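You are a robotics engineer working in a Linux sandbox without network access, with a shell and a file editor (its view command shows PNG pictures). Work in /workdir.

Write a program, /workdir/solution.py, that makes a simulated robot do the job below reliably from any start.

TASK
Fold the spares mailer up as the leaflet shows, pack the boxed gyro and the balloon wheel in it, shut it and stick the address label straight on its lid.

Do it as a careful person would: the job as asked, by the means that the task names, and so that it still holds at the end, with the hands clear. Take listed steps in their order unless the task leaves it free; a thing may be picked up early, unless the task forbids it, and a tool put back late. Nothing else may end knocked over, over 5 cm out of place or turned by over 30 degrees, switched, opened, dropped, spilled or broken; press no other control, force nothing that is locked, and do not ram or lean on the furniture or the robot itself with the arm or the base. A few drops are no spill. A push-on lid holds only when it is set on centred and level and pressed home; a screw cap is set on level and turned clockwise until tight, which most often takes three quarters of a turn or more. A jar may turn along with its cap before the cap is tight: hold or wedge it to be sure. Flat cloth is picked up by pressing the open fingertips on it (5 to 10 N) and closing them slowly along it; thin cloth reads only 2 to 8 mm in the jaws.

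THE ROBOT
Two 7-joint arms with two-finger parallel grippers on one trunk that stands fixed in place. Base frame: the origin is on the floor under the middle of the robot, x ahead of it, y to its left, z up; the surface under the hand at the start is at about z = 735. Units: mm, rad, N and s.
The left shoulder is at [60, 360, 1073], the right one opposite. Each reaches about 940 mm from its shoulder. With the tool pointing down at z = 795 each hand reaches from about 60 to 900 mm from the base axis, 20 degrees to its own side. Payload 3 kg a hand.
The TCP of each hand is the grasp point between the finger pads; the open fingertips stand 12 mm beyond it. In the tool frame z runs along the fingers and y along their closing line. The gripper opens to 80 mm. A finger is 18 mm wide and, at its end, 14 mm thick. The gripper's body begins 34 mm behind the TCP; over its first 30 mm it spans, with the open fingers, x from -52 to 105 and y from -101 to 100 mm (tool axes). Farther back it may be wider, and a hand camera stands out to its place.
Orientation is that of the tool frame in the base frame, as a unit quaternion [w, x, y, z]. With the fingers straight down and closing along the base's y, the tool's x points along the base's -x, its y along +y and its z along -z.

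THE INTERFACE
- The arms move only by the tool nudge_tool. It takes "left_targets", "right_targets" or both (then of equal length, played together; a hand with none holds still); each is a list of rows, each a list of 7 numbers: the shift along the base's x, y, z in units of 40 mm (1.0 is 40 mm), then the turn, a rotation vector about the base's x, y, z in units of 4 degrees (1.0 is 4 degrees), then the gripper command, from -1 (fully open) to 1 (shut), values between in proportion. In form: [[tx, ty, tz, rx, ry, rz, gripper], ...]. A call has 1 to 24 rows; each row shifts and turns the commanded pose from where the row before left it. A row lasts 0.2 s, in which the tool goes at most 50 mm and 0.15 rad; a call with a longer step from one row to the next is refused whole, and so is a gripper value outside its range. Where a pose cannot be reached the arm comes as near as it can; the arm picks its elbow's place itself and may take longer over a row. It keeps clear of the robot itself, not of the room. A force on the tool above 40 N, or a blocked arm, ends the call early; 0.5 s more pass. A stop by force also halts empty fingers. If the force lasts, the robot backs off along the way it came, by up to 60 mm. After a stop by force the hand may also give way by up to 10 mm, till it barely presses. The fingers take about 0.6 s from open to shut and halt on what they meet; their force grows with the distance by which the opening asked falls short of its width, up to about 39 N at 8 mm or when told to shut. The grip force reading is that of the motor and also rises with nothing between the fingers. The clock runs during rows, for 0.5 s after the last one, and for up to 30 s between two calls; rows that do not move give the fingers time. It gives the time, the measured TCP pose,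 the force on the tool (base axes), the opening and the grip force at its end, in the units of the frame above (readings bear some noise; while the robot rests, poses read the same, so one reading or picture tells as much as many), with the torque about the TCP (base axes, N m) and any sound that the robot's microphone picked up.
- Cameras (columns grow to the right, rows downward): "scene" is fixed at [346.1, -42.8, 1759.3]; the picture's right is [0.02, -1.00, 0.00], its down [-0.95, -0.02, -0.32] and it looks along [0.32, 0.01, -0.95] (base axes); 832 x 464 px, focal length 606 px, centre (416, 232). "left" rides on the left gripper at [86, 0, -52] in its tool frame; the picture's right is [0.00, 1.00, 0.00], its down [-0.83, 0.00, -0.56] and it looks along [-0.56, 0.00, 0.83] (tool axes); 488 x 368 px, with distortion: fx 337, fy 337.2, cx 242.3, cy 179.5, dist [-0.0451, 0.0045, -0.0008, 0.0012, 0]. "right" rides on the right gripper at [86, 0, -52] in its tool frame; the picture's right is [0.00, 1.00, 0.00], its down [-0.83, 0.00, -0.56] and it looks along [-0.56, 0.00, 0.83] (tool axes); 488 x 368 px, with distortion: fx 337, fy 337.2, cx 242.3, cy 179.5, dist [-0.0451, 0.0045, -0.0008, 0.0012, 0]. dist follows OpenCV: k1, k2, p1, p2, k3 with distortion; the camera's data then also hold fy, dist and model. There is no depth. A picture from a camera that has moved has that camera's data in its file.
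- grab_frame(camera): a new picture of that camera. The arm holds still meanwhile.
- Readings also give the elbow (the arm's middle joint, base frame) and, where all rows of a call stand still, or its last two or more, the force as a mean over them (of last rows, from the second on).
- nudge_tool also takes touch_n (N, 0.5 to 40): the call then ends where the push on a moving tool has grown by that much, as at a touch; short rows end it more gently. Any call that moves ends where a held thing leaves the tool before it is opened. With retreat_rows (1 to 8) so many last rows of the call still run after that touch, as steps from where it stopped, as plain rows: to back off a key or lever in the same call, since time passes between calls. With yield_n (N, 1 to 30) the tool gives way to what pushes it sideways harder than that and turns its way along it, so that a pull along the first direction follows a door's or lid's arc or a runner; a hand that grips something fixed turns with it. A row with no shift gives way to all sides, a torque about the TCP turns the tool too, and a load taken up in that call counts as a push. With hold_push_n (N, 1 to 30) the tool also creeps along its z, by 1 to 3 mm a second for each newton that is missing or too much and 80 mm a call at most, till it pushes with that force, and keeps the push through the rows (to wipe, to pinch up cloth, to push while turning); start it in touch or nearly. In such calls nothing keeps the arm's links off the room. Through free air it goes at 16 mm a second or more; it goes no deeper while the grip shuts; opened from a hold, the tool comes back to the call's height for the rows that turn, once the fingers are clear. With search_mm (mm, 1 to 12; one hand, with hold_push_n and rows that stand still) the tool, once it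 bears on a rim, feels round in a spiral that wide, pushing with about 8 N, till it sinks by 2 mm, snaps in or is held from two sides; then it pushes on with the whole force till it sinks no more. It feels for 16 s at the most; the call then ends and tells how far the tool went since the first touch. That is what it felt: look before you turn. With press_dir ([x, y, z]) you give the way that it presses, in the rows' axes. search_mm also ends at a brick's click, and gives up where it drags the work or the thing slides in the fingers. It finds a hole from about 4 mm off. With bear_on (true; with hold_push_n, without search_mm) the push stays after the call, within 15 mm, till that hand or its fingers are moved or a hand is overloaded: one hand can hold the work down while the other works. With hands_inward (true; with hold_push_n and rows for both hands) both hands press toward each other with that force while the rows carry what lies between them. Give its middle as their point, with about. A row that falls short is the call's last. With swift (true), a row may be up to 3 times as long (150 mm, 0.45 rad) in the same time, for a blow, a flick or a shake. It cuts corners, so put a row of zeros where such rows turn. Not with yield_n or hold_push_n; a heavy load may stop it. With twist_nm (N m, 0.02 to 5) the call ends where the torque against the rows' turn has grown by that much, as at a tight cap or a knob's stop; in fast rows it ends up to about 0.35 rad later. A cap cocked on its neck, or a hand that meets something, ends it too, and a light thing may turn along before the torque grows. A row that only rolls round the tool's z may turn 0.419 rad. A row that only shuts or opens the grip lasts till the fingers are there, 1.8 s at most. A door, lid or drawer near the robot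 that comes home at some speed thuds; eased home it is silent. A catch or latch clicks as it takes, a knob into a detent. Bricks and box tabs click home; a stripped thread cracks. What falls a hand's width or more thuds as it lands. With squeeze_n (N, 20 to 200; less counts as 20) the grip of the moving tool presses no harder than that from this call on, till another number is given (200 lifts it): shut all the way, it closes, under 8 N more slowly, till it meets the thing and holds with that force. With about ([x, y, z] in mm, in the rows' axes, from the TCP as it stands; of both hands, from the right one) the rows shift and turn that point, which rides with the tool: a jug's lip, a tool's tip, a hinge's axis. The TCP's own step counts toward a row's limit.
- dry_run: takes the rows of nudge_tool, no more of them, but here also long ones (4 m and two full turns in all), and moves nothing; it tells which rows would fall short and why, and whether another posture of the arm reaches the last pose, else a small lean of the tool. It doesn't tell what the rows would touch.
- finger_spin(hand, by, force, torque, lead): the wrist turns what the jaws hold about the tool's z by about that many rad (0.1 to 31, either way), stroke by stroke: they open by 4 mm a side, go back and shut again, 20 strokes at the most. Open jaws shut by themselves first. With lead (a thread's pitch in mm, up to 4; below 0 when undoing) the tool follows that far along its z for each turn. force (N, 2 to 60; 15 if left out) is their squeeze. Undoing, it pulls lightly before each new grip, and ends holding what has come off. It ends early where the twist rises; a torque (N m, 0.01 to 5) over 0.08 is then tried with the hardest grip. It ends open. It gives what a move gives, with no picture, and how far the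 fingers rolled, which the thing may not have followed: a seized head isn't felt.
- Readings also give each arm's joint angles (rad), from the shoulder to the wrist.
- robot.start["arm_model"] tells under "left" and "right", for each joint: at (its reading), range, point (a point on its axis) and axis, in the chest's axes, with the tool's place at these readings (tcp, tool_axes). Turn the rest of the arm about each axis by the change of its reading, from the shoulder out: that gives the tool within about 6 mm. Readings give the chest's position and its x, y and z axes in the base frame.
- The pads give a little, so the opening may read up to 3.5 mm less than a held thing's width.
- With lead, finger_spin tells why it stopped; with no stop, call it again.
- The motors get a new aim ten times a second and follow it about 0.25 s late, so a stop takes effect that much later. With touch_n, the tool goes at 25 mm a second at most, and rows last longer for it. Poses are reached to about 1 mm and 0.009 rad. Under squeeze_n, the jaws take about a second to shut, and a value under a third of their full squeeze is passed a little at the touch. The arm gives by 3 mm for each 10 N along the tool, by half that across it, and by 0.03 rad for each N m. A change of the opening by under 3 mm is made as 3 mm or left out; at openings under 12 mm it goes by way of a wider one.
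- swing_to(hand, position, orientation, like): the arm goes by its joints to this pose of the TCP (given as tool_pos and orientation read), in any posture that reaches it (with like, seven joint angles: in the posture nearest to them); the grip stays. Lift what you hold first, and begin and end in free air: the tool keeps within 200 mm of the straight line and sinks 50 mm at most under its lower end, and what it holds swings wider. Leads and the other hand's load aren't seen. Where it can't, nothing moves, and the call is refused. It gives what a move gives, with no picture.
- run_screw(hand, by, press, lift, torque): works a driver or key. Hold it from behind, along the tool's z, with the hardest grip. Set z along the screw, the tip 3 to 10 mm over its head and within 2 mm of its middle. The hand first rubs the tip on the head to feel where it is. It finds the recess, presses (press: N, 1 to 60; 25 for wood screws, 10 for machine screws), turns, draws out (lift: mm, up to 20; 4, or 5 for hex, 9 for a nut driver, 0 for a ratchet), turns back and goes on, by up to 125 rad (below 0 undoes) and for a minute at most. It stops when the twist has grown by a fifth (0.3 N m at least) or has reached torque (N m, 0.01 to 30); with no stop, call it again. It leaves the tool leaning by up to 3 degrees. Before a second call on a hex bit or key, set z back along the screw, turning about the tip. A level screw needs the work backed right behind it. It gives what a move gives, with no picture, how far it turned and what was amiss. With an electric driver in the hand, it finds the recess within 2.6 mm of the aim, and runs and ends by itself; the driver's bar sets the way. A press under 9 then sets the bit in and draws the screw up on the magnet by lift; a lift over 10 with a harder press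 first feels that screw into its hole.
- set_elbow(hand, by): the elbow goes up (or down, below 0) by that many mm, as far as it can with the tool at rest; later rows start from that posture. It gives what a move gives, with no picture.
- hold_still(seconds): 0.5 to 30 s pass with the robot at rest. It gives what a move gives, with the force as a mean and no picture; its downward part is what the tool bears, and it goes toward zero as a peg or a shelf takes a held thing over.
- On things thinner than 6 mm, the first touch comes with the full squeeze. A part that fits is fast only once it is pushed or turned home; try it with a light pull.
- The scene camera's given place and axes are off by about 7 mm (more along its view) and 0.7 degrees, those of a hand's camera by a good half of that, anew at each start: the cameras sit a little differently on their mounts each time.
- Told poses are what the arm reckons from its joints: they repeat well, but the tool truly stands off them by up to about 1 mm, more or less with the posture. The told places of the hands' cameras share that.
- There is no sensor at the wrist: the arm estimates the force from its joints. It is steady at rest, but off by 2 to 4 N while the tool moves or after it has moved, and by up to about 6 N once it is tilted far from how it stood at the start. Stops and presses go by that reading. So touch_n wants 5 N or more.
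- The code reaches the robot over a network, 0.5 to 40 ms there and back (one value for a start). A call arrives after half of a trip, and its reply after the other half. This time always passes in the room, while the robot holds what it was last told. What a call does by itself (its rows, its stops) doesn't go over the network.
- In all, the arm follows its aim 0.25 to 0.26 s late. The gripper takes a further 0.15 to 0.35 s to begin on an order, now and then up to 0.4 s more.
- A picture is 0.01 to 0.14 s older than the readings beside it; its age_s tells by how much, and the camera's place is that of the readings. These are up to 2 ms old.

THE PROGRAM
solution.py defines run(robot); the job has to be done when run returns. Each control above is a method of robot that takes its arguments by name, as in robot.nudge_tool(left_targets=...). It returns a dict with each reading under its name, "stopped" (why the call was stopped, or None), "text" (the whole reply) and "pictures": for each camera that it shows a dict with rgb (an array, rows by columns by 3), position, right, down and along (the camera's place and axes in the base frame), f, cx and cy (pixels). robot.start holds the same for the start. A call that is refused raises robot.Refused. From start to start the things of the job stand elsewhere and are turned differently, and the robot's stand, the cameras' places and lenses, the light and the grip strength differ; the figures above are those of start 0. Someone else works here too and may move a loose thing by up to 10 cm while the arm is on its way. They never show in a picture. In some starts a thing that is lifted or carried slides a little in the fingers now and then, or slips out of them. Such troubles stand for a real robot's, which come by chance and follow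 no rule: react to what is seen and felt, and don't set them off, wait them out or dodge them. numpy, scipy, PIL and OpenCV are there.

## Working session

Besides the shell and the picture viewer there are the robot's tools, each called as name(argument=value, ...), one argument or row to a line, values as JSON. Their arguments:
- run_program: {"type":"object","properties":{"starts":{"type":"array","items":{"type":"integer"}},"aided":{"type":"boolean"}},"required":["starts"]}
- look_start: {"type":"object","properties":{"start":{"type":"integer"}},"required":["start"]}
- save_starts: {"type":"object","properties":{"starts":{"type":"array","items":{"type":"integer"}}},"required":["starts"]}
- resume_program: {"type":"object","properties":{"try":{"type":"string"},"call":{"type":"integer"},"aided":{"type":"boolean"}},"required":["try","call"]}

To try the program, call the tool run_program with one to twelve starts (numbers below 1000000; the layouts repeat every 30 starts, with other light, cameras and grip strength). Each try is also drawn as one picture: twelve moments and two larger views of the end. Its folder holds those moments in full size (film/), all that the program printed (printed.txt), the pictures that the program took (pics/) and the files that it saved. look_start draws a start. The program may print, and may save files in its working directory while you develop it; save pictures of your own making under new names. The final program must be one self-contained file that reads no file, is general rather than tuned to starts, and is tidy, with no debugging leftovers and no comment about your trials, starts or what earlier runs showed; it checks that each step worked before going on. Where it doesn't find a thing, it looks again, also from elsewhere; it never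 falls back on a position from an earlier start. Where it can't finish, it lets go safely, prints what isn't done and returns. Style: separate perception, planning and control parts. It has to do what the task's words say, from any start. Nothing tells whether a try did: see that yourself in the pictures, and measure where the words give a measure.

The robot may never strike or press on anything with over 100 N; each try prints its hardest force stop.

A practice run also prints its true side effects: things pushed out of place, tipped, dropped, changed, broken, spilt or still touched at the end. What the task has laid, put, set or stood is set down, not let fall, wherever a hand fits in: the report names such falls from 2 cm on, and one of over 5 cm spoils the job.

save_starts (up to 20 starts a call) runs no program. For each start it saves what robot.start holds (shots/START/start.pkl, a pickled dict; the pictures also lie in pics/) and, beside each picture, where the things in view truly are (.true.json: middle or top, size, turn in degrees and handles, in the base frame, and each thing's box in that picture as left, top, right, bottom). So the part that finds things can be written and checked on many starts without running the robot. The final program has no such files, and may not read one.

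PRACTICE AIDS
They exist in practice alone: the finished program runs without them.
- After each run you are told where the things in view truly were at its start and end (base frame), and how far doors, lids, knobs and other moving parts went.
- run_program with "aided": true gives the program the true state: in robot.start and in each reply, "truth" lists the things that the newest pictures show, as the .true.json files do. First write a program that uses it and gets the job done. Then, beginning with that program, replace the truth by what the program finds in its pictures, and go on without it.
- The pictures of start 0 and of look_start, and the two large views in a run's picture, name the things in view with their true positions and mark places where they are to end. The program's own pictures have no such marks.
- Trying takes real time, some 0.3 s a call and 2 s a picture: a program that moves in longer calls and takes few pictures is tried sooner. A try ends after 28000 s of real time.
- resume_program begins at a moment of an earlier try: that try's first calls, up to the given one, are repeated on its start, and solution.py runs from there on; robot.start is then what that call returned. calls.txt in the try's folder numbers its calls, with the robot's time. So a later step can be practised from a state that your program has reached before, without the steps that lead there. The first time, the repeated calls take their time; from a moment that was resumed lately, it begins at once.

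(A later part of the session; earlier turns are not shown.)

```bash
cd /workdir && cat src/a_base.py src/d_control.py
```

```text
"""Fold the spares mailer, pack the gyro and the wheel, shut it and stick the label on.

Parts: geometry (what the things look like), perception (where they are), control (how the
arms move), planning (where the hands go) and the job (the steps and their checks).
Lengths are in mm and angles in degrees. A mailer's frame has u ahead, v to the left and z up
from the middle of its base panel.
"""
import math
import re
from typing import NamedTuple

import cv2
import numpy as np
from scipy.optimize import least_squares
from scipy.spatial.transform import Rotation, Slerp

HANDS = ("left", "right")
SIDE = {"left": 1, "right": -1}
OTHER = {"left": "right", "right": "left"}


class Trouble(Exception):
    """A step did not work."""


# ------------------------------------------------------------------ geometry

BOARD_Z = 747.0
CARD = 3.0
CARD_Z = BOARD_Z + CARD / 2
HALF_BASE = 56.5
WALL = 57.5
LID = 110.0
LABEL_Z = 822.0 - CARD_Z


def sin(degrees):
    return math.sin(math.radians(degrees))


def cos(degrees):
    return math.cos(math.radians(degrees))


def rot_x(degrees):
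    c, s = cos(degrees), sin(degrees)
    return np.array([[1, 0, 0], [0, c, -s], [0, s, c]])


def rot_y(degrees):
    c, s = cos(degrees), sin(degrees)
    return np.array([[c, 0, s], [0, 1, 0], [-s, 0, c]])


def rot_z(degrees):
    c, s = cos(degrees), sin(degrees)
    return np.array([[c, -s, 0], [s, c, 0], [0, 0, 1]])


class Frame:
    """An origin and axes in the base frame."""

    def __init__(self, origin, axes):
        self.origin = np.asarray(origin, float)
        self.axes = axes

    @classmethod
    def on_board(cls, x, y, yaw=0.0, z=0.0):
        return cls((x, y, CARD_Z + z), rot_z(yaw))

    @classmethod
    def of(cls, state):
        return cls.on_board(state["x"], state["y"], state["yaw"], state.get("z", 0.0))

    def state(self):
        return {"x": self.origin[0], "y": self.origin[1],
                "yaw": math.degrees(math.atan2(self.axes[1, 0], self.axes[0, 0]))}

    def point(self, local):
        return self.origin + np.asarray(local, float) @ self.axes.T

    def local(self, point):
        return (np.asarray(point, float) - self.origin) @ self.axes

    def moved(self, offset, turn=np.eye(3)):
        return Frame(self.point(offset), self.axes @ turn)

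    def hinged(self, pivot, turn):
        return self.moved(pivot - turn @ pivot, turn)


class Slab:
    """A convex outline with a thickness, and points spread along its edges."""

    def __init__(self, outline, low, high, spacing=5.0, blind=()):
        corners = np.array(outline, float)
        if cv2.contourArea(corners.astype(np.float32), True) < 0:
            corners = corners[::-1]
        self.corners, self.high = corners, high
        normals, offsets, points, tangents = [(0, 0, 1), (0, 0, -1)], [high, -low], [], []
        for a, b in zip(corners, np.roll(corners, -1, 0)):
            length = np.linalg.norm(b - a)
            along = (b - a) / length
            normals.append((along[1], -along[0], 0))
            offsets.append(along[1] * a[0] - along[0] * a[1])
            count = max(1, round(length / spacing))
            for k in range(count):
                u, v = a + (b - a) * (k + 0.5) / count
                if not any(u0 < abs(u) < u1 and v0 < abs(v) < v1 for u0, u1, v0, v1 in blind):
                    points += [(u, v, low), (u, v, high)]
                    tangents += [(*along, 0)] * 2
            if high - low > 2 * spacing:
                heights = np.arange(low + spacing / 2, high, spacing)
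                points += [(*a, z) for z in heights]
                tangents += [(0, 0, 1)] * len(heights)
        self.normals, self.offsets = np.array(normals, float), np.array(offsets, float)
        self.points, self.tangents = np.array(points, float), np.array(tangents, float)

    def crossed(self, eye, rays):
        """Which rays from the eye (all in the slab's own frame) pass through it."""
        slope = rays @ self.normals.T
        reach = (self.offsets - self.normals @ eye) / np.where(np.abs(slope) < 1e-12, 1e-12, slope)
        enter = np.where(slope < 0, reach, 0).max(1)
        return enter < np.where(slope >= 0, reach, np.inf).min(1)


class Solid:
    """A rigid thing on the board: one slab, placed by x, y and yaw."""

    def __init__(self, name, outline, low, high, colour, turns, spacing=4.0):
        self.name, self.colour, self.turns = name, colour, turns
        self.slabs = {"body": Slab(outline, low, high, spacing)}

    def frames(self, state):
        return {"body": Frame.of(state)}


class Mailer:
    """The die-cut blank: panels that turn about their creases by the angles of a state."""

    name, colour, turns = "mailer", "card", range(-45, 46, 3)

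    def __init__(self):
        def both(half):
            return half + [(u, -v) for u, v in half[::-1]]

        outlines = {
            "base": both([(-56.5, 98), (56.5, 98)]),
            "front": both([(-56.5, 95), (-114, 95)]),
            "back": both([(56.5, 95), (114, 95)]),
            "lid": both([(114, 88), (225, 88)]),
            "tuck": both([(224, 83), (260, 83), (272, 77), (278, 62)]),
        }
        self.creases = {"front": ("base", "u", -56.5), "back": ("base", "u", 56.5),
                        "lid": ("back", "u", 114), "tuck": ("lid", "u", 224)}
        ear = [(59.5, 95), (59.5, 145), (63, 148.6), (96.5, 148.6), (110.4, 124.6), (112.4, 95)]
        wing = [(118, 87), (121, 100.5), (131, 113), (146, 125.6), (164.5, 136.5), (200.3, 136.5), (218.7, 87)]
        flaps = {
            "front ear": ("front", 95, [(-u, v) for u, v in ear]),
            "back ear": ("back", 95, ear),
            "outer": ("base", 98, [(-58, 98), (58, 98), (58, 158), (-58, 158)]),
            "top": ("{} outer", 156.5, [(-54, 156.5), (54, 156.5), (54, 163.5), (-54, 163.5)]),
            "inner": ("{} top", 163.5, [(-54, 163.5), (54, 163.5), (50.7, 220.4), (-50.7, 220.4)]),
            "wing": ("lid", 87, wing),
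        }
        for hand, side in SIDE.items():
            for name, (parent, v_crease, outline) in flaps.items():
                outlines[f"{hand} {name}"] = [(u, side * v) for u, v in outline]
                self.creases[f"{hand} {name}"] = (parent.format(hand), "v", side * v_crease)
        notch_and_tabs = [(105, 120, -1, 14), (15, 45, 215, 225)]
        self.slabs = {name: Slab(outline, -CARD / 2, CARD / 2, blind=notch_and_tabs)
                      for name, outline in outlines.items()}

    def frames(self, state):
        frames = {"base": Frame.of(state)}
        for name, (parent, across, at) in self.creases.items():
            angle = math.copysign(1, at) * state.get(name, 0.0)
            if across == "u":
                frames[name] = frames[parent].hinged(np.array([at, 0, 0]), rot_y(-angle))
            else:
                frames[name] = frames[parent].hinged(np.array([0, at, 0]), rot_x(angle))
        return frames


def rectangle(length, width):
    return [(a * length / 2, b * width / 2) for a, b in ((1, 1), (-1, 1), (-1, -1), (1, -1))]


def circle(radius):
    return [(radius * cos(a), radius * sin(a)) for a in range(0, 360, 15)]


MAILER = Mailer()
BOARD = Solid("board", rectangle(394, 894), -1.6, -1.5, "dark", range(-8, 9, 2), 12.0)
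GYRO = Solid("boxed gyro", rectangle(45, 75), -1.5, 15.5, "blue", range(-90, 90, 10))
WHEEL = Solid("balloon wheel", circle(12.5), 14.9, 15.0, "yellow", [0])
LABEL = Solid("address label", rectangle(90, 66), -0.1, 0.0, "white", range(-30, 31, 5))


# ------------------------------------------------------------------- control

class Slipped(Trouble):
    """What a hand carried has left its fingers."""


class Pose(NamedTuple):
    position: np.ndarray
    axes: np.ndarray
    opening: float


class Leg:
    """Poses to pass in one motion, by at most step mm and turn degrees in a row of 0.2 s."""

    def __init__(self, *poses, step=45.0, turn=8.0):
        self.poses, self.step, self.turn = poses, step, turn

    def rows_between(self, a, b):
        turn = math.degrees(Rotation.from_matrix(b.axes @ a.axes.T).magnitude())
        shift = np.linalg.norm(b.position - a.position)
        return max(1, math.ceil(shift / self.step), math.ceil(turn / self.turn))


GENTLE = 1.7
STIFFNESS = 3.0


def between(a, b, count):
    turning = Slerp([0, 1], Rotation.from_matrix([a.axes, b.axes]))
    return [Pose(a.position + (b.position - a.position) * share, turning(share).as_matrix(), b.opening)
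            for share in np.arange(1, count + 1) / count]


class Linkage:
    """One arm's joints. Its swivel is how far the elbow is turned outward from straight up."""

    def __init__(self, start, hand):
        self.model, self.side = start["arm_model"][hand], SIDE[hand]
        self.chest = Frame(start["chest position"], np.array(start["chest axes"]).T)
        self.room = math.inf

    def forward(self, joints):
        """The tool's frame, the swivel and the elbow's place at these joint angles."""
        model, link, points = self.model, self.chest, []
        for point, axis, change in zip(np.array(model["point"]), np.array(model["axis"]),
                                       np.subtract(joints, model["at"])):
            points.append(link.point(point))
            link = link.hinged(point, Rotation.from_rotvec(axis * change).as_matrix())
        to_elbow, to_wrist = points[3] - points[1], points[5] - points[1]
        to_wrist /= np.linalg.norm(to_wrist)
        left = np.cross((0, 0, 1), to_wrist)
        swivel = math.atan2(self.side * to_elbow @ left, to_elbow @ np.cross(to_wrist, left))
        return link.moved(model["tcp"], np.array(model["tool_axes"]).T), math.degrees(swivel), points[3]

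    def posture(self, pose, swivel):
        """The joint angles that reach a pose with this swivel, or with as much as there is room for."""
        def errors(joints):
            tool, reached, elbow = self.forward(joints)
            return [*(tool.origin - pose.position) / 30,
                    *Rotation.from_matrix(tool.axes @ pose.axes.T).as_rotvec() * 10,
                    (reached - swivel) / 200, max(0, self.side * elbow[1] - self.room) / 30]

        low, high = np.array(self.model["range"]).T
        low[[1, 5]] = 0
        tries = [least_squares(errors, (-0.3, 0.7, 0.9, 2.1, -0.9, 0.8, roll), bounds=(low, high), xtol=1e-4)
                 for roll in (0.5, -2.0)]
        return min(tries, key=lambda result: result.cost).x


class Arms:
    """Moves the hands through poses and keeps track of where each one is told to be."""

    ROWS_IN_A_CALL = 24

    def __init__(self, robot):
        self.robot, self.reading = robot, robot.start
        self.aim = {hand: self.reached(hand) for hand in HANDS}
        self.linkages = {hand: Linkage(robot.start, hand) for hand in HANDS}

    def reached(self, hand):
        w, x, y, z = self.reading[f"{hand}_orientation"]
        return Pose(np.array(self.reading[f"{hand}_tool_pos"], float),
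                    Rotation.from_quat([x, y, z, w]).as_matrix(), self.width(hand))

    def width(self, hand):
        return float(self.reading[f"{hand}_gripper_width"])

    def force(self, hand):
        return float(np.linalg.norm(self.reading[f"{hand}_wrist_force"]))

    def wait(self, seconds):
        self._call(self.robot.hold_still, seconds=seconds)

    def shoot(self, camera):
        return self.robot.grab_frame(camera=camera)["pictures"][camera]

    def move(self, hand, *legs, **options):
        for leg in legs:
            self.move_both({hand: leg}, **options)

    def move_both(self, legs, carrying=False, **options):
        """Run one leg for each hand named; they pass their poses at the same moments."""
        paths = {hand: [self.aim[hand]] for hand in legs}
        for poses in zip(*(leg.poses for leg in legs.values())):
            targets = dict(zip(legs, poses))
            count = max(legs[hand].rows_between(paths[hand][-1], targets[hand]) for hand in legs)
            for hand, path in paths.items():
                path += between(path[-1], targets[hand], count)
        self._play({hand: path[1:] for hand, path in paths.items()}, carrying, options)

    def grip(self, hand, opening, **options):
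        self.move(hand, Leg(self.aim[hand]._replace(opening=opening)), **options)

    def turn_elbow(self, hand, swivel):
        """With the tool at rest, raise or lower an elbow that is already turned outward."""
        linkage = self.linkages[hand]
        _, now, elbow = linkage.forward(self.reading[f"{hand}_joint angles"])
        _, swivel, wanted = linkage.forward(linkage.posture(self.aim[hand], swivel))
        if now > 5 and abs(swivel - now) > 6:
            self._call(self.robot.set_elbow, hand=hand, by=float(wanted[2] - elbow[2]))
            self._settle(hand)

    def bear_down(self, hand, force):
        """Lower or ease a hand that rests on the work until it presses with about this force."""
        for _ in range(3):
            missing = force - self.reading[f"{hand}_wrist_force"][2]
            if abs(missing) < 3:
                return
            pose, sink = self.aim[hand], np.clip(missing / STIFFNESS, -6, 3)
            self.move(hand, Leg(pose._replace(position=pose.position - (0, 0, sink)), step=GENTLE))

    def swing(self, hand, pose, swivel):
        """Go to a pose in free air by the joints."""
        posture = self.linkages[hand].posture(pose, swivel).tolist()
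        x, y, z, w = Rotation.from_matrix(pose.axes).as_quat().tolist()
        self._call(self.robot.swing_to, hand=hand, position=pose.position.tolist(),
                   orientation=[w, x, y, z], like=posture)
        self._settle(hand)

    def _settle(self, hand):
        self._take_over(hand)
        if self.reading["stopped"]:
            raise Trouble(f"the {hand} arm {self.reading['stopped'].split(';')[0]}")

    def _call(self, control, **arguments):
        try:
            self.reading = control(**arguments)
        except self.robot.Refused as refusal:
            raise Trouble(f"a move was refused: {refusal}") from refusal

    def _take_over(self, hand):
        self.aim[hand] = self.reached(hand)._replace(opening=self.aim[hand].opening)

    def _rows(self, hand, poses):
        rows = []
        for a, b in zip([self.aim[hand]] + poses, poses):
            turn = np.degrees(Rotation.from_matrix(b.axes @ a.axes.T).as_rotvec())
            rows.append([*((b.position - a.position) / 40).tolist(), *(turn / 4).tolist(),
                         float(np.clip(1 - b.opening / 40, -1, 1))])
        return rows

    def _play(self, paths, carrying, options):
        done, total = 0, len(next(iter(paths.values())))
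        while done < total:
            part = {hand: path[done:done + self.ROWS_IN_A_CALL] for hand, path in paths.items()}
            rows = {f"{hand}_targets": self._rows(hand, poses) for hand, poses in part.items()}
            self._call(self.robot.nudge_tool, **rows, **options)
            self.aim.update({hand: poses[-1] for hand, poses in part.items()})
            why = self.reading["stopped"]
            if not why:
                self._check_arrival(paths)
                done += self.ROWS_IN_A_CALL
                continue
            resting = {hand: self.aim[hand] for hand in HANDS if hand not in paths}
            for hand in HANDS:
                self._take_over(hand)
            self._resume_holding(resting)
            if "left the tool" not in why:
                if "touch_n" in options and "blocked" not in why:
                    return
                raise Trouble(why.split(";")[0])
            if carrying:
                raise Slipped("it slipped out of the fingers")
            row = re.search(r"row (\d+)", why)
            done = min(done + (max(1, int(row.group(1)) - 1) if row else self.ROWS_IN_A_CALL), total - 1)

    def _resume_holding(self, resting):
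        """A stop relaxes both arms, so a hand that was holding the work down has to press again."""
        for hand, pose in resting.items():
            if np.linalg.norm(pose.position - self.aim[hand].position) > 1.5:
                self.move(hand, Leg(pose, step=GENTLE))

    def _check_arrival(self, hands):
        for hand in hands:
            if np.linalg.norm(self.reached(hand).position - self.aim[hand].position) > 22:
                self._take_over(hand)
                raise Trouble(f"the {hand} hand fell short of its pose")
```

```bash
cd /workdir && cat src/e_plan.py
```

```text
# ------------------------------------------------------------------ planning

DOWN = np.diag([-1.0, 1.0, -1.0])
OPEN, SHUT = 80.0, 0.0
ELBOW_LOW, ELBOW_OUT, ELBOW_MIDWAY, ELBOW_UP = 80, 60, 38, 18


class Plan:
    """Poses of one hand in a frame, mirrored so that v counts toward the hand's own side."""

    def __init__(self, frame, hand):
        self.frame, self.hand, self.side = frame, hand, SIDE[hand]

    def at(self, u, v, z, opening, spin=0, back=0, out=0, point=(0, 0, 12)):
        """The pose that puts a point of the tool at u, v, z.

        From pointing down with its camera toward the robot, the hand spins its camera to its own
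        side, then leans away from the robot (back) and to its own side (out).
        """
        side = self.side
        axes = self.frame.axes @ rot_x(-side * out) @ rot_y(back) @ rot_z(-side * spin) @ DOWN
        offset = axes @ (point[0], side * point[1], point[2])
        return Pose(self.frame.point((u, side * v, z)) - offset, axes, opening)

    def shifted(self, pose, u, v, z):
        return pose._replace(position=pose.position + self.frame.axes @ (u, self.side * v, z))


class LookPlan(Plan):
    """Places for a hand's camera."""

    def overviews(self):
        return [self.at(-10, 190, 380, OPEN, back=15), self.at(10, 330, 330, OPEN, back=10),
                self.at(90, 150, 380, OPEN, back=15), self.at(-50, 250, 300, OPEN, back=20)]

    def calibration(self):
        return [self.at(70, 190, 260, OPEN, 90, out=-15), self.corner(),
                self.at(-10, 140, 260, OPEN, back=15)]

    def side_views(self):
        return [self.at(60, 320, 280, OPEN, back=10), self.at(130, 380, 330, OPEN, back=10),
                self.at(0, 250, 380, OPEN, back=15), self.at(60, 330, 300, OPEN, 90)]

    def aloft(self):
        return self.at(0, 260, 290, OPEN, 40)

    def corner(self):
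        return self.at(-20, 190, 170, OPEN, 40)

    def beside(self):
        return self.at(10, 210, 190, OPEN, 90)

    def above(self, height=200):
        return self.at(-30, 0, height, OPEN, back=5)


class PushPlan(Plan):
    """Sliding the flat blank with shut fingertips against its edges."""

    def _tip(self, edge, gap, z):
        return self.at(edge * (66 + gap), 185, z, SHUT, spin=-90)

    def edge_toward(self, goal):
        """1 if this side has to be pushed on its rear edge to reach the goal, -1 for its front edge."""
        return 1 if goal.local(self.frame.point((0, self.side * 185, 0)))[0] > -3 else -1

    def hover(self, goal):
        return Leg(self._tip(self.edge_toward(goal), 8, 120), self._tip(self.edge_toward(goal), 8, 50))

    def lengthwise(self, goal):
        edge, end = self.edge_toward(goal), PushPlan(goal, self.hand)
        return [Leg(self._tip(edge, 8, 4), step=15), Leg(self._tip(edge, 8, -1.5), step=GENTLE),
                Leg(end._tip(edge, 0, -1.5), step=5), Leg(end._tip(edge, 5, 0), end._tip(edge, 5, 120))]

    def inward(self, distance, station):
        """Push on the side wall's end or, if the hand would come near the feeder there, on the front ear."""
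        near = max(station.local(self.frame.point((u, self.side * v, 0)))[0] for u, v in ((0, 345), (27, 260)))
        u, touch = (-25, 237) if near < 74 else (-80, 162)

        def tip(v, z):
            return self.at(u, touch + v, z, SHUT)
        return [Leg(tip(9, 120), tip(9, 4)), Leg(tip(9, -1.5), step=GENTLE),
                Leg(tip(-distance, -1.5), step=5), Leg(tip(5 - distance, 0), tip(5 - distance, 120))]


class BackWallPlan(Plan):
    """Creasing the back wall: one hand works from the front and one from the rear."""

    def _pin(self, z):
        return self.at(101, 60, z, SHUT, 180, 25, 10, (7, -10, 12))

    def to_pin(self):
        return Leg(self.at(90, 150, 120, SHUT, 60), self._pin(60), self._pin(6))

    def pin(self):
        return Leg(self._pin(-6), step=GENTLE)

    def unpin(self):
        return Leg(self.at(110, 70, 40, SHUT, 180, 15, 10), self.at(150, 120, 200, SHUT, 180),
                   self.at(205, 160, 205, OPEN, 165))

    def to_front_edge(self):
        return Leg(self.at(-120, 120, 120, SHUT, 30, -10), self.at(-140, 75, 60, SHUT, 30, -24),
                   self.at(-121, 75, 0, SHUT, 30, -24, point=(-9, 12, -18)))

    def _under_base(self, angle):
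        out = np.clip((angle - 20) / 2, 0, 20)
        radius, u, along = (170.5, 56.5, -10) if angle < 66 else (148, 55, 12)
        spin = np.interp(angle, (20, 60), (30, 0))
        return self.at(u - radius * cos(angle), 75, radius * sin(angle), SHUT, spin, -24, out,
                       (-9, 12 * (spin > 0), along))

    def lift_base(self):
        return [Leg(*map(self._under_base, (0, 2, 4, 7, 10, 14, 20)), step=8),
                Leg(*map(self._under_base, range(30, 81, 10))), Leg(*map(self._under_base, (90, 103)))]

    def lower_base(self):
        return Leg(*map(self._under_base, (90, 80, 70, 60, 50, 45)))

    def _over_base(self, u, z):
        return self.at(u, 40, z, SHUT, back=-5)

    def around_base(self):
        return Leg(self.at(-100, 75, 90, SHUT, 0, -15, 10), self._over_base(-115, 175),
                   self._over_base(-40, 175))

    def tip_base_down(self):
        """Laying the base flat again raises the back wall and the lid."""
        arc = [self._over_base(56.5 - 150 * cos(a), 150 * sin(a) + 4) for a in (60, 50, 40, 30, 20, 10, 3)]
        return [Leg(*arc, step=20), self.off_base()]

    def _on_base(self, z):
        return self.at(-48, 0, z, OPEN, back=-20, point=(7, 0, 12))

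    def to_base(self):
        return Leg(self._on_base(40), self._on_base(6))

    def hold_base(self):
        return Leg(self._on_base(-6), step=GENTLE)

    def off_base(self):
        return Leg(self.at(-70, 20, 50, OPEN, back=-15), self.at(-70, 150, 170, OPEN, 40))

    def _behind(self, u, z, back, spin=180, v=99, out=10):
        return self.at(u, v, z, OPEN, spin, back, out, (-9, 46, 12))

    def _on_wall(self, angle):
        return self._behind(56.5 + 46 * cos(angle) + 1.5 * sin(angle), 46 * sin(angle) - 1.5 * cos(angle),
                            25, 180, np.interp(angle, (100, 125), (99, 78)),
                            np.interp(angle, (105, 135), (10, 2)))

    def to_rear(self):
        return Leg(self._behind(228, 170, 0, 160, 105), self._behind(228, 40, 0, 160, 105))

    def overfold(self):
        return [Leg(self._behind(195, 35, 5, 170), self._behind(150, 35, 18), self._behind(100, 42, 25),
                    self._on_wall(80), self._on_wall(90), step=22),
                Leg(*map(self._on_wall, (100, 110, 120, 135)), step=6),
                Leg(*map(self._on_wall, (145, 150, 155, 160)), step=2.5)]

    def overfold_to(self, angle):
        return Leg(self._on_wall(angle), step=GENTLE)

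    def release(self):
        return [Leg(*map(self._on_wall, (135, 125, 110, 95)), step=12),
                Leg(self._behind(110, 50, 20), self._behind(160, 80, 10), step=20),
                Leg(self.at(185, 170, 260, OPEN, 180), self.at(70, 220, 240, OPEN, 90))]


class FrontWallPlan(Plan):
    """Raising the front wall, and holding the box by it."""

    def _on_base(self, z):
        return self.at(-10, 85, z, OPEN, -12)

    def to_base(self):
        return Leg(self.at(-10, 150, 220, OPEN, -12), self._on_base(100), self._on_base(5))

    def hold_base(self):
        return Leg(self._on_base(-6), step=GENTLE)

    def off_base(self):
        return Leg(self.at(-10, 120, 90, OPEN, -12), LookPlan(self.frame, self.hand).corner())

    def _at_edge(self, angle):
        return self.at(-56.5 - 57.5 * cos(angle), 80, 57.5 * sin(angle), 44, 90, -24, point=(0, -22, 0))

    def to_edge(self):
        edge = self._at_edge(0)
        return Leg(self.shifted(edge, -15, 10, 120), self.shifted(edge, -15, 0, 60),
                   self.shifted(edge, -8, 0, 30))

    def astride(self, opening, z=30.0):
        return self.at(-56.5 + 0.03 * z, 80 if self.hand == "left" else 68, z, opening, 90, 2)

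    def raise_wall(self):
        return [Leg(self.shifted(self._at_edge(0), -6, 0, 0), step=15),
                Leg(*map(self._at_edge, (0, 5, 10, 20, 30, 45, 60, 70)), step=8),
                Leg(self.astride(44), step=8)]

    def take(self):
        return [Leg(self.at(-60, 140, 110, 40, 90), self.astride(40, 80), self.astride(40)),
                Leg(self.astride(SHUT))]

    def slide(self):
        return [Leg(self.astride(SHUT, 30.5), step=6), Leg(self.astride(SHUT, 28), step=GENTLE)]

    def let_go(self):
        return [Leg(self.astride(40, 28)), Leg(self.astride(40, 90), self.at(-50, 190, 130, OPEN, 90))]


class SideWallPlan(Plan):
    """Folding in the two ears of one side, then rolling its wall over them into the slots."""

    EAR_OVERFOLD = 158

    def _hook(self, u, v, opening=OPEN, raised=0):
        return self.at(u, v, np.interp(u, (30, 97), (22, 30)), opening, 90,
                       np.interp(u, (50, 97), (0, -11)), 30, (0, opening / 2, 12 + raised))

    def _back_ear(self, angle, z=None):
        z = np.interp(angle, (20, 70, 100, 150), (34, 32, 22, 12)) if z is None else z
        along = np.interp(angle, (70, 95), (0, 12))
        return self.at(58 - 42 * sin(angle) + 1.5 * cos(angle), 95 + 42 * cos(angle) + 1.5 * sin(angle),
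                       z + 0.85 * (12 - along), OPEN, 0, np.interp(angle, (20, 90), (-30, -22)), 0,
                       (np.interp(angle, (80, 100), (9, -9)), -53, along))

    def _front_ear(self, angle):
        return self.at(-56.5 + 35 * sin(angle) - 1.5 * cos(angle), 95 + 35 * cos(angle) + 1.5 * sin(angle),
                       25, OPEN, 0, np.interp(angle, (70, 110), (-8, 4)), 0,
                       (np.interp(angle, (80, 100), (-9, 9)), -53, 12))

    def fold_back_ear(self):
        start, hooked = self._back_ear(8), self._hook(55, 137, 50)
        return [Leg(self._hook(97, 150, raised=70), self._hook(97, 138), step=30),
                Leg(self._hook(55, 137), hooked, hooked, hooked, self._hook(20, 134, 50), step=15),
                Leg(self._hook(35, 137, 50), self._hook(40, 150, 50, 45), self.shifted(start, -25, 40, 25),
                    self.shifted(start, 0, 25, 0), start, step=30),
                Leg(*map(self._back_ear, (25, 40, 55, 70, 80, 90, 100)), step=20),
                Leg(*map(self._back_ear, np.linspace(100, self.EAR_OVERFOLD, 6)[1:]), step=8)]

    def leave_back_ear(self):
        arc = [self._back_ear(angle, 12) for angle in (140, 125, 110, 95)]
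        return [Leg(*arc, self.shifted(arc[-1], -5, 25, 0), step=12),
                Leg(self.shifted(self._back_ear(70), -10, 40, 10))]

    def fold_front_ear(self):
        start = self._front_ear(0)
        return [Leg(self.shifted(start, 40, 35, 55)),
                Leg(self.shifted(start, 20, 35, 0), self.shifted(start, -8, 35, 0),
                    self.shifted(start, -8, 0, 0), step=30),
                Leg(*map(self._front_ear, np.linspace(0, self.EAR_OVERFOLD, 13)), step=20)]

    def leave_front_ear(self):
        arc = [self._front_ear(angle) for angle in (140, 125, 110, 95, 80, 70)]
        return [Leg(*arc, self.shifted(arc[-1], 10, 30, 10), step=20)]

    def right_back_wall(self):
        """Dragging the top of the back ear forward stands the back wall fully upright."""
        def tip(u, z):
            return self.at(u, 93, z, SHUT, back=-15, point=(9, 0, 12))
        return [Leg(tip(34, 80), tip(39, 64)), Leg(tip(38, 56.5), tip(26, 51.5), tip(22, 51.5), step=2),
                Leg(tip(21, 62), step=4), Leg(tip(0, 85))]

    def _finger(self, v, z, out, opening=SHUT, face=13):
        """The inner finger's tip at v, z: its outer face, or with face=0 its pad."""
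        return self.at(0, v, z, opening, out=out, point=(0, -opening / 2 - face, 12))

    def raise_wall(self):
        curl = [(216.5, 3, 0), (215, 10, 8), (212.5, 19, 16), (207, 29, 22), (200, 36, 25), (178, 38, 25),
                (170, 52, 25)]
        return [Leg(self._finger(227, 60, 0), self._finger(227, 4, 0)),
                Leg(self._finger(227, -2, 0), self._finger(217, -2, 0), step=GENTLE),
                Leg(*(self._finger(*place) for place in curl), step=5),
                Leg(self._finger(158, 70, 25), self._finger(140, 86, 25), self._finger(120, 97, 25), step=10),
                Leg(self._finger(120, 97, 25, OPEN), self._finger(97, 103, 25, OPEN), step=8)]

    def over_sprung_wall(self):
        return [Leg(self._finger(97, 140, 25, OPEN), self._finger(97, 103, 25, OPEN), step=25)]

    def _astride(self, z, opening, v=94.5):
        return self.at(0, v, z, opening)

    def roll_wall(self):
        arc = [self._finger(95 + 46 * cos(a), 61 + 46 * sin(a), 25, np.interp(a, (130, 165), (OPEN, 60)))
               for a in (105, 120, 135, 150, 165)]
        return [Leg(*arc, self._finger(50, 59, 25, 55, 0), step=10),
                Leg(self._finger(53, 38, 20, 49.5, 0), self._finger(68, 24, 8, 32, 0), step=5),
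                Leg(self._astride(24, 22, 90), step=2),
                Leg(self._astride(24, SHUT, 93), self._astride(24, SHUT))]

    def lock_wall(self, pinch):
        """With the palm on the wall's top, one finger sweeps the tabs over their slots."""
        v = self.side * self.frame.local(pinch.position)[1]

        def palm(z, out):
            return self.at(0, v, z, 36, out=out, point=(0, -13, -34))
        loose = self._astride(24, 36)
        return [Leg(loose, loose, loose, palm(68, 15), step=10),
                Leg(palm(54, 15), palm(54, -14), step=GENTLE, turn=1.5),
                Leg(palm(54, -1), palm(49, -1), step=GENTLE, turn=3),
                Leg(self._astride(25, 36), self._astride(90, 60))]


class PackPlan(Plan):
    """Carrying a thing from the board into the box; the frame is the box's."""

    def __init__(self, frame, hand, state, spin):
        super().__init__(frame, hand)
        self.thing = Plan(Frame.on_board(state["x"], state["y"]), hand)
        self.spin = spin

    def over_thing(self, z, opening=OPEN):
        return self.thing.at(0, 0, z, opening, self.spin)

    def carry(self, v):
        """Low over the board and wide of the lid's wing, then up and over the wall."""
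        u_thing, v_thing, _ = self.frame.local(self.thing.frame.origin)
        wide = max(self.side * v_thing, 265)
        way = [self.over_thing(30, SHUT)]
        if u_thing > 10:
            way += [self.thing.shifted(way[0], 0, wide - self.side * v_thing, 0)]
        way += [self.at(-5, 265, 30, SHUT), self.at(-5, 225, 75, SHUT), self.at(2, v, 75, SHUT),
                self.at(2, v, 35, SHUT)]
        return Leg(*way, step=30)

    def set_down(self, v):
        return Leg(self.at(2, v, 15.5, SHUT), step=4)

    def withdraw(self, v, opening):
        return Leg(self.at(2, v, 100, opening), self.at(-15, 170, 130, OPEN))


class LidPlan(Plan):
    """Creasing the wings and the tuck flap, and shutting the lid.

    rise is the lid's angle above its shut place.
    """

    UPRIGHT = 95
    TUCKED = 112

    def __init__(self, frame, hand):
        super().__init__(frame, hand)
        self.lid = Plan(frame.moved((HALF_BASE, 0, WALL), rot_y(self.UPRIGHT - 90)), hand)

    def _flap(self, rise, opening, above=0):
        return self.at(HALF_BASE - LID * cos(rise), 40, WALL + LID * sin(rise) + 22 + above, opening, 90)

    def over_flap(self, rise):
        return Leg(self.at(30, 170, 260, OPEN, 90), self._flap(rise, OPEN, 50))

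    def pinch_flap(self, rise):
        return [Leg(self._flap(rise, OPEN), step=20), Leg(self._flap(rise, SHUT))]

    def stand_lid(self, rise):
        return Leg(*(self._flap(a, SHUT) for a in np.linspace(rise, self.UPRIGHT, 4)[1:]), step=8)

    def leave_flap(self):
        return [Leg(self._flap(self.UPRIGHT, 60)),
                Leg(self._flap(self.UPRIGHT, 60, 50), self.at(70, 170, 235, 66, 90, out=20))]

    def _wing(self, angle, beside=0, behind=0):
        radius = np.interp(angle, (0, 45, 80, 100, 170), (35, 35, 44, 33, 30))
        ahead = radius * sin(angle) - 1.5 * cos(angle) - behind
        opening = 66 if angle <= 100 else 2 * ahead - 3
        return self.lid.at(-ahead, 87 + radius * cos(angle) + 1.5 * sin(angle) + beside,
                           np.interp(angle, (30, 110), (72, 56)), opening, 90, 0,
                           np.interp(angle, (20, 110), (48, 66)),
                           (-9, -opening / 2 - np.interp(angle, (80, 100), (14, 0)), 12))

    def beside_wing(self):
        return Leg(self.at(30, 230, 170, 66, 80, out=20), self._wing(0, 65, 22))

    def fold_wing(self):
        return [Leg(self._wing(0, 45, 22), self._wing(0, 0, 22), step=30),
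                Leg(*map(self._wing, (0, 15, 30, 45, 60, 80, 100)), step=14),
                Leg(*map(self._wing, range(110, 161, 10)), step=8)]

    def pinch_wing(self, lower=0):
        return self.lid.at(-1.5, 57, 56 - lower, SHUT, 90, 0, 66, (-9, 0, 12))

    def leave_wing(self):
        return [Leg(*map(self._wing, (160, 145, 130, 115, 100)), self._wing(100, 25), step=8),
                Leg(self._wing(100, 70))]

    @staticmethod
    def _on_flap(rise, tuck, radius):
        """The flap's crease, and a point on the flap's outer face, as u and z."""
        crease = np.array([HALF_BASE - LID * cos(rise), WALL + LID * sin(rise)])
        slope = rise - tuck
        return crease, crease + [1.5 * sin(slope) - radius * cos(slope), 1.5 * cos(slope) + radius * sin(slope)]

    def _tuck(self, tuck):
        u, z = self._on_flap(self.UPRIGHT, tuck, 35)[1]
        face = np.interp(self.UPRIGHT - tuck, (-10, 10), (0, 14))
        return self.at(u, 25, z, 70, 90, point=(0, -35 - face, 12))

    def _straddle(self, rise, tuck, radius, back, slack=0):
        """One fingertip on the flap and the other on the lid, which holds the crease between them."""
        crease, (u, z) = self._on_flap(rise, tuck, radius)
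        normal = np.array([sin(rise), cos(rise)])
        opening = ((crease - (u, z)) @ normal + 1.5) / (normal @ (cos(back), -sin(back))) + slack
        return self.at(u, 25, z, opening, 90, back, point=(0, -opening / 2, 12))

    def to_flap(self):
        return Leg(self.at(75, 150, 240, 70, 90, out=15), self.shifted(self._tuck(0), 15, 40, 45))

    def fold_flap(self):
        return [Leg(self.shifted(self._tuck(0), 15, 0, 0)),
                Leg(*map(self._tuck, (0, 20, 40, 60, 75, 90, 105, self.TUCKED)), step=12),
                Leg(*(self._straddle(self.UPRIGHT, self.TUCKED, 35, 0, slack)
                      for slack in (30, 22, 14, 6, 2)), step=6)]

    def _on_side_wall(self, depth):
        return self.at(0, 99.5 - 0.27 * depth, 59.5 - depth, 70, 90, out=38, point=(-2, 0, 12))

    def hold_side_wall(self):
        return [Leg(self.at(0, 170, 130, 70, 90, out=38), self._on_side_wall(-35), self._on_side_wall(-8),
                    step=25), Leg(self._on_side_wall(9), step=GENTLE)]

    def leave_side_wall(self):
        return Leg(self._on_side_wall(-40), step=10)

    def guide_flap_in(self):
        stages = [(85, 110, 35, -2), (65, 110, 35, -10), (47, 112, 35, -18), (40, 114, 35, -20),
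                  (34, 116, 34, -21), (29, 116, 33, -22), (25, 116, 30, -22), (21, 114, 27, -22)]
        return [Leg(self._straddle(*stage), step=8) for stage in stages]

    def _on_lid(self, rise, back=-5, opening=76):
        return self.at(HALF_BASE - 76 * cos(rise) + 1.5 * sin(rise), 25,
                       WALL + 76 * sin(rise) + 1.5 * cos(rise), opening, 90, back, point=(0, opening / 2, 12))

    def push_lid_home(self):
        return [Leg(self._on_lid(21, -15, 70), step=6), Leg(*map(self._on_lid, (15, 10, 5)), step=3),
                Leg(*map(self._on_lid, (0, -3)), step=GENTLE)]

    def leave_lid(self):
        return Leg(self._on_lid(10), self._on_lid(30), step=8)


class LabelPlan(Plan):
    """Peeling the label off its feeder (in the label's frame) and laying it on the lid (in the box's)."""

    PLACE = 20
    LID_TOP = 60
    FREE_LENGTH = 78
    LAID = 58

    def _pinch(self, u, v, z, opening):
        return self.at(u, v, z, opening, 90, -45)

    def before_feeder(self):
        return self._pinch(-85, 0, 130, 40)

    def reach(self):
        return [Leg(self._pinch(-65, 0, LABEL_Z + 4, 40)),
                Leg(self._pinch(-45, 0, LABEL_Z + 5, 40), self._pinch(-27, 0, LABEL_Z + 7, 40), step=8)]

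    def peel(self):
        arc = [self._pinch(s - 21 - (s + 10) * cos(52), 0, LABEL_Z + (s + 10) * sin(52), SHUT)
               for s in (0, 15, 30, 45, 60, 72)]
        return [Leg(*arc, step=4), Leg(self._pinch(-20, 0, 170, SHUT), step=10)]

    def over_lid(self):
        return Leg(self._pinch(-10, self.PLACE, 150, SHUT), step=20)

    def _laying(self, laid, opening=SHUT):
        free = self.FREE_LENGTH - laid
        return self._pinch(45 - laid - free * cos(47), self.PLACE, self.LID_TOP + free * sin(47), opening)

    def lay(self):
        return [Leg(self._pinch(-4, self.PLACE, self.LID_TOP + 70, SHUT), step=20),
                Leg(self._pinch(-4, self.PLACE, self.LID_TOP + 59, SHUT), step=3),
                Leg(*map(self._laying, (10, 20, 30, 40, 50, self.LAID)), step=3)]

    def release(self):
        end = self._laying(self.LAID, 12)
        return [Leg(self.shifted(end, 4, 0, 4)),
                Leg(self.shifted(end, -3, 0, 3), self.shifted(end, -22, 0, 3), step=2),
                Leg(self.shifted(end, -40, 0, 8), step=3), Leg(self.shifted(end, -60, 0, 70), step=13)]

    def _on_label(self, depth):
        spot = Plan(self.frame.moved((21, 12 - self.PLACE, self.LID_TOP), rot_z(-45)), self.hand)
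        return spot.at(0, -0.3 * depth, -depth, SHUT, 90, out=45, point=(9, 0, 12))

    def hold_down(self):
        spot = self._on_label(0)
        return [Leg(self.shifted(spot, 50, 60, 90), self.shifted(spot, 15, 15, 25), self._on_label(-6), step=25),
                Leg(self._on_label(7), step=GENTLE)]

    def lift_off(self):
        spot = self._on_label(0)
        return Leg(self.shifted(spot, 15, 15, 25), self.shifted(spot, 30, 150, 100), step=25)

    def dab(self, u):
        """Both fingertips press one stretch of the label on, near its two long edges."""
        def tips(height):
            return self.at(u, -self.side * self.PLACE, self.LID_TOP + height, 30)
        return [Leg(tips(15), tips(3), step=15), Leg(tips(-5), step=GENTLE), Leg(tips(15), step=10)]
```

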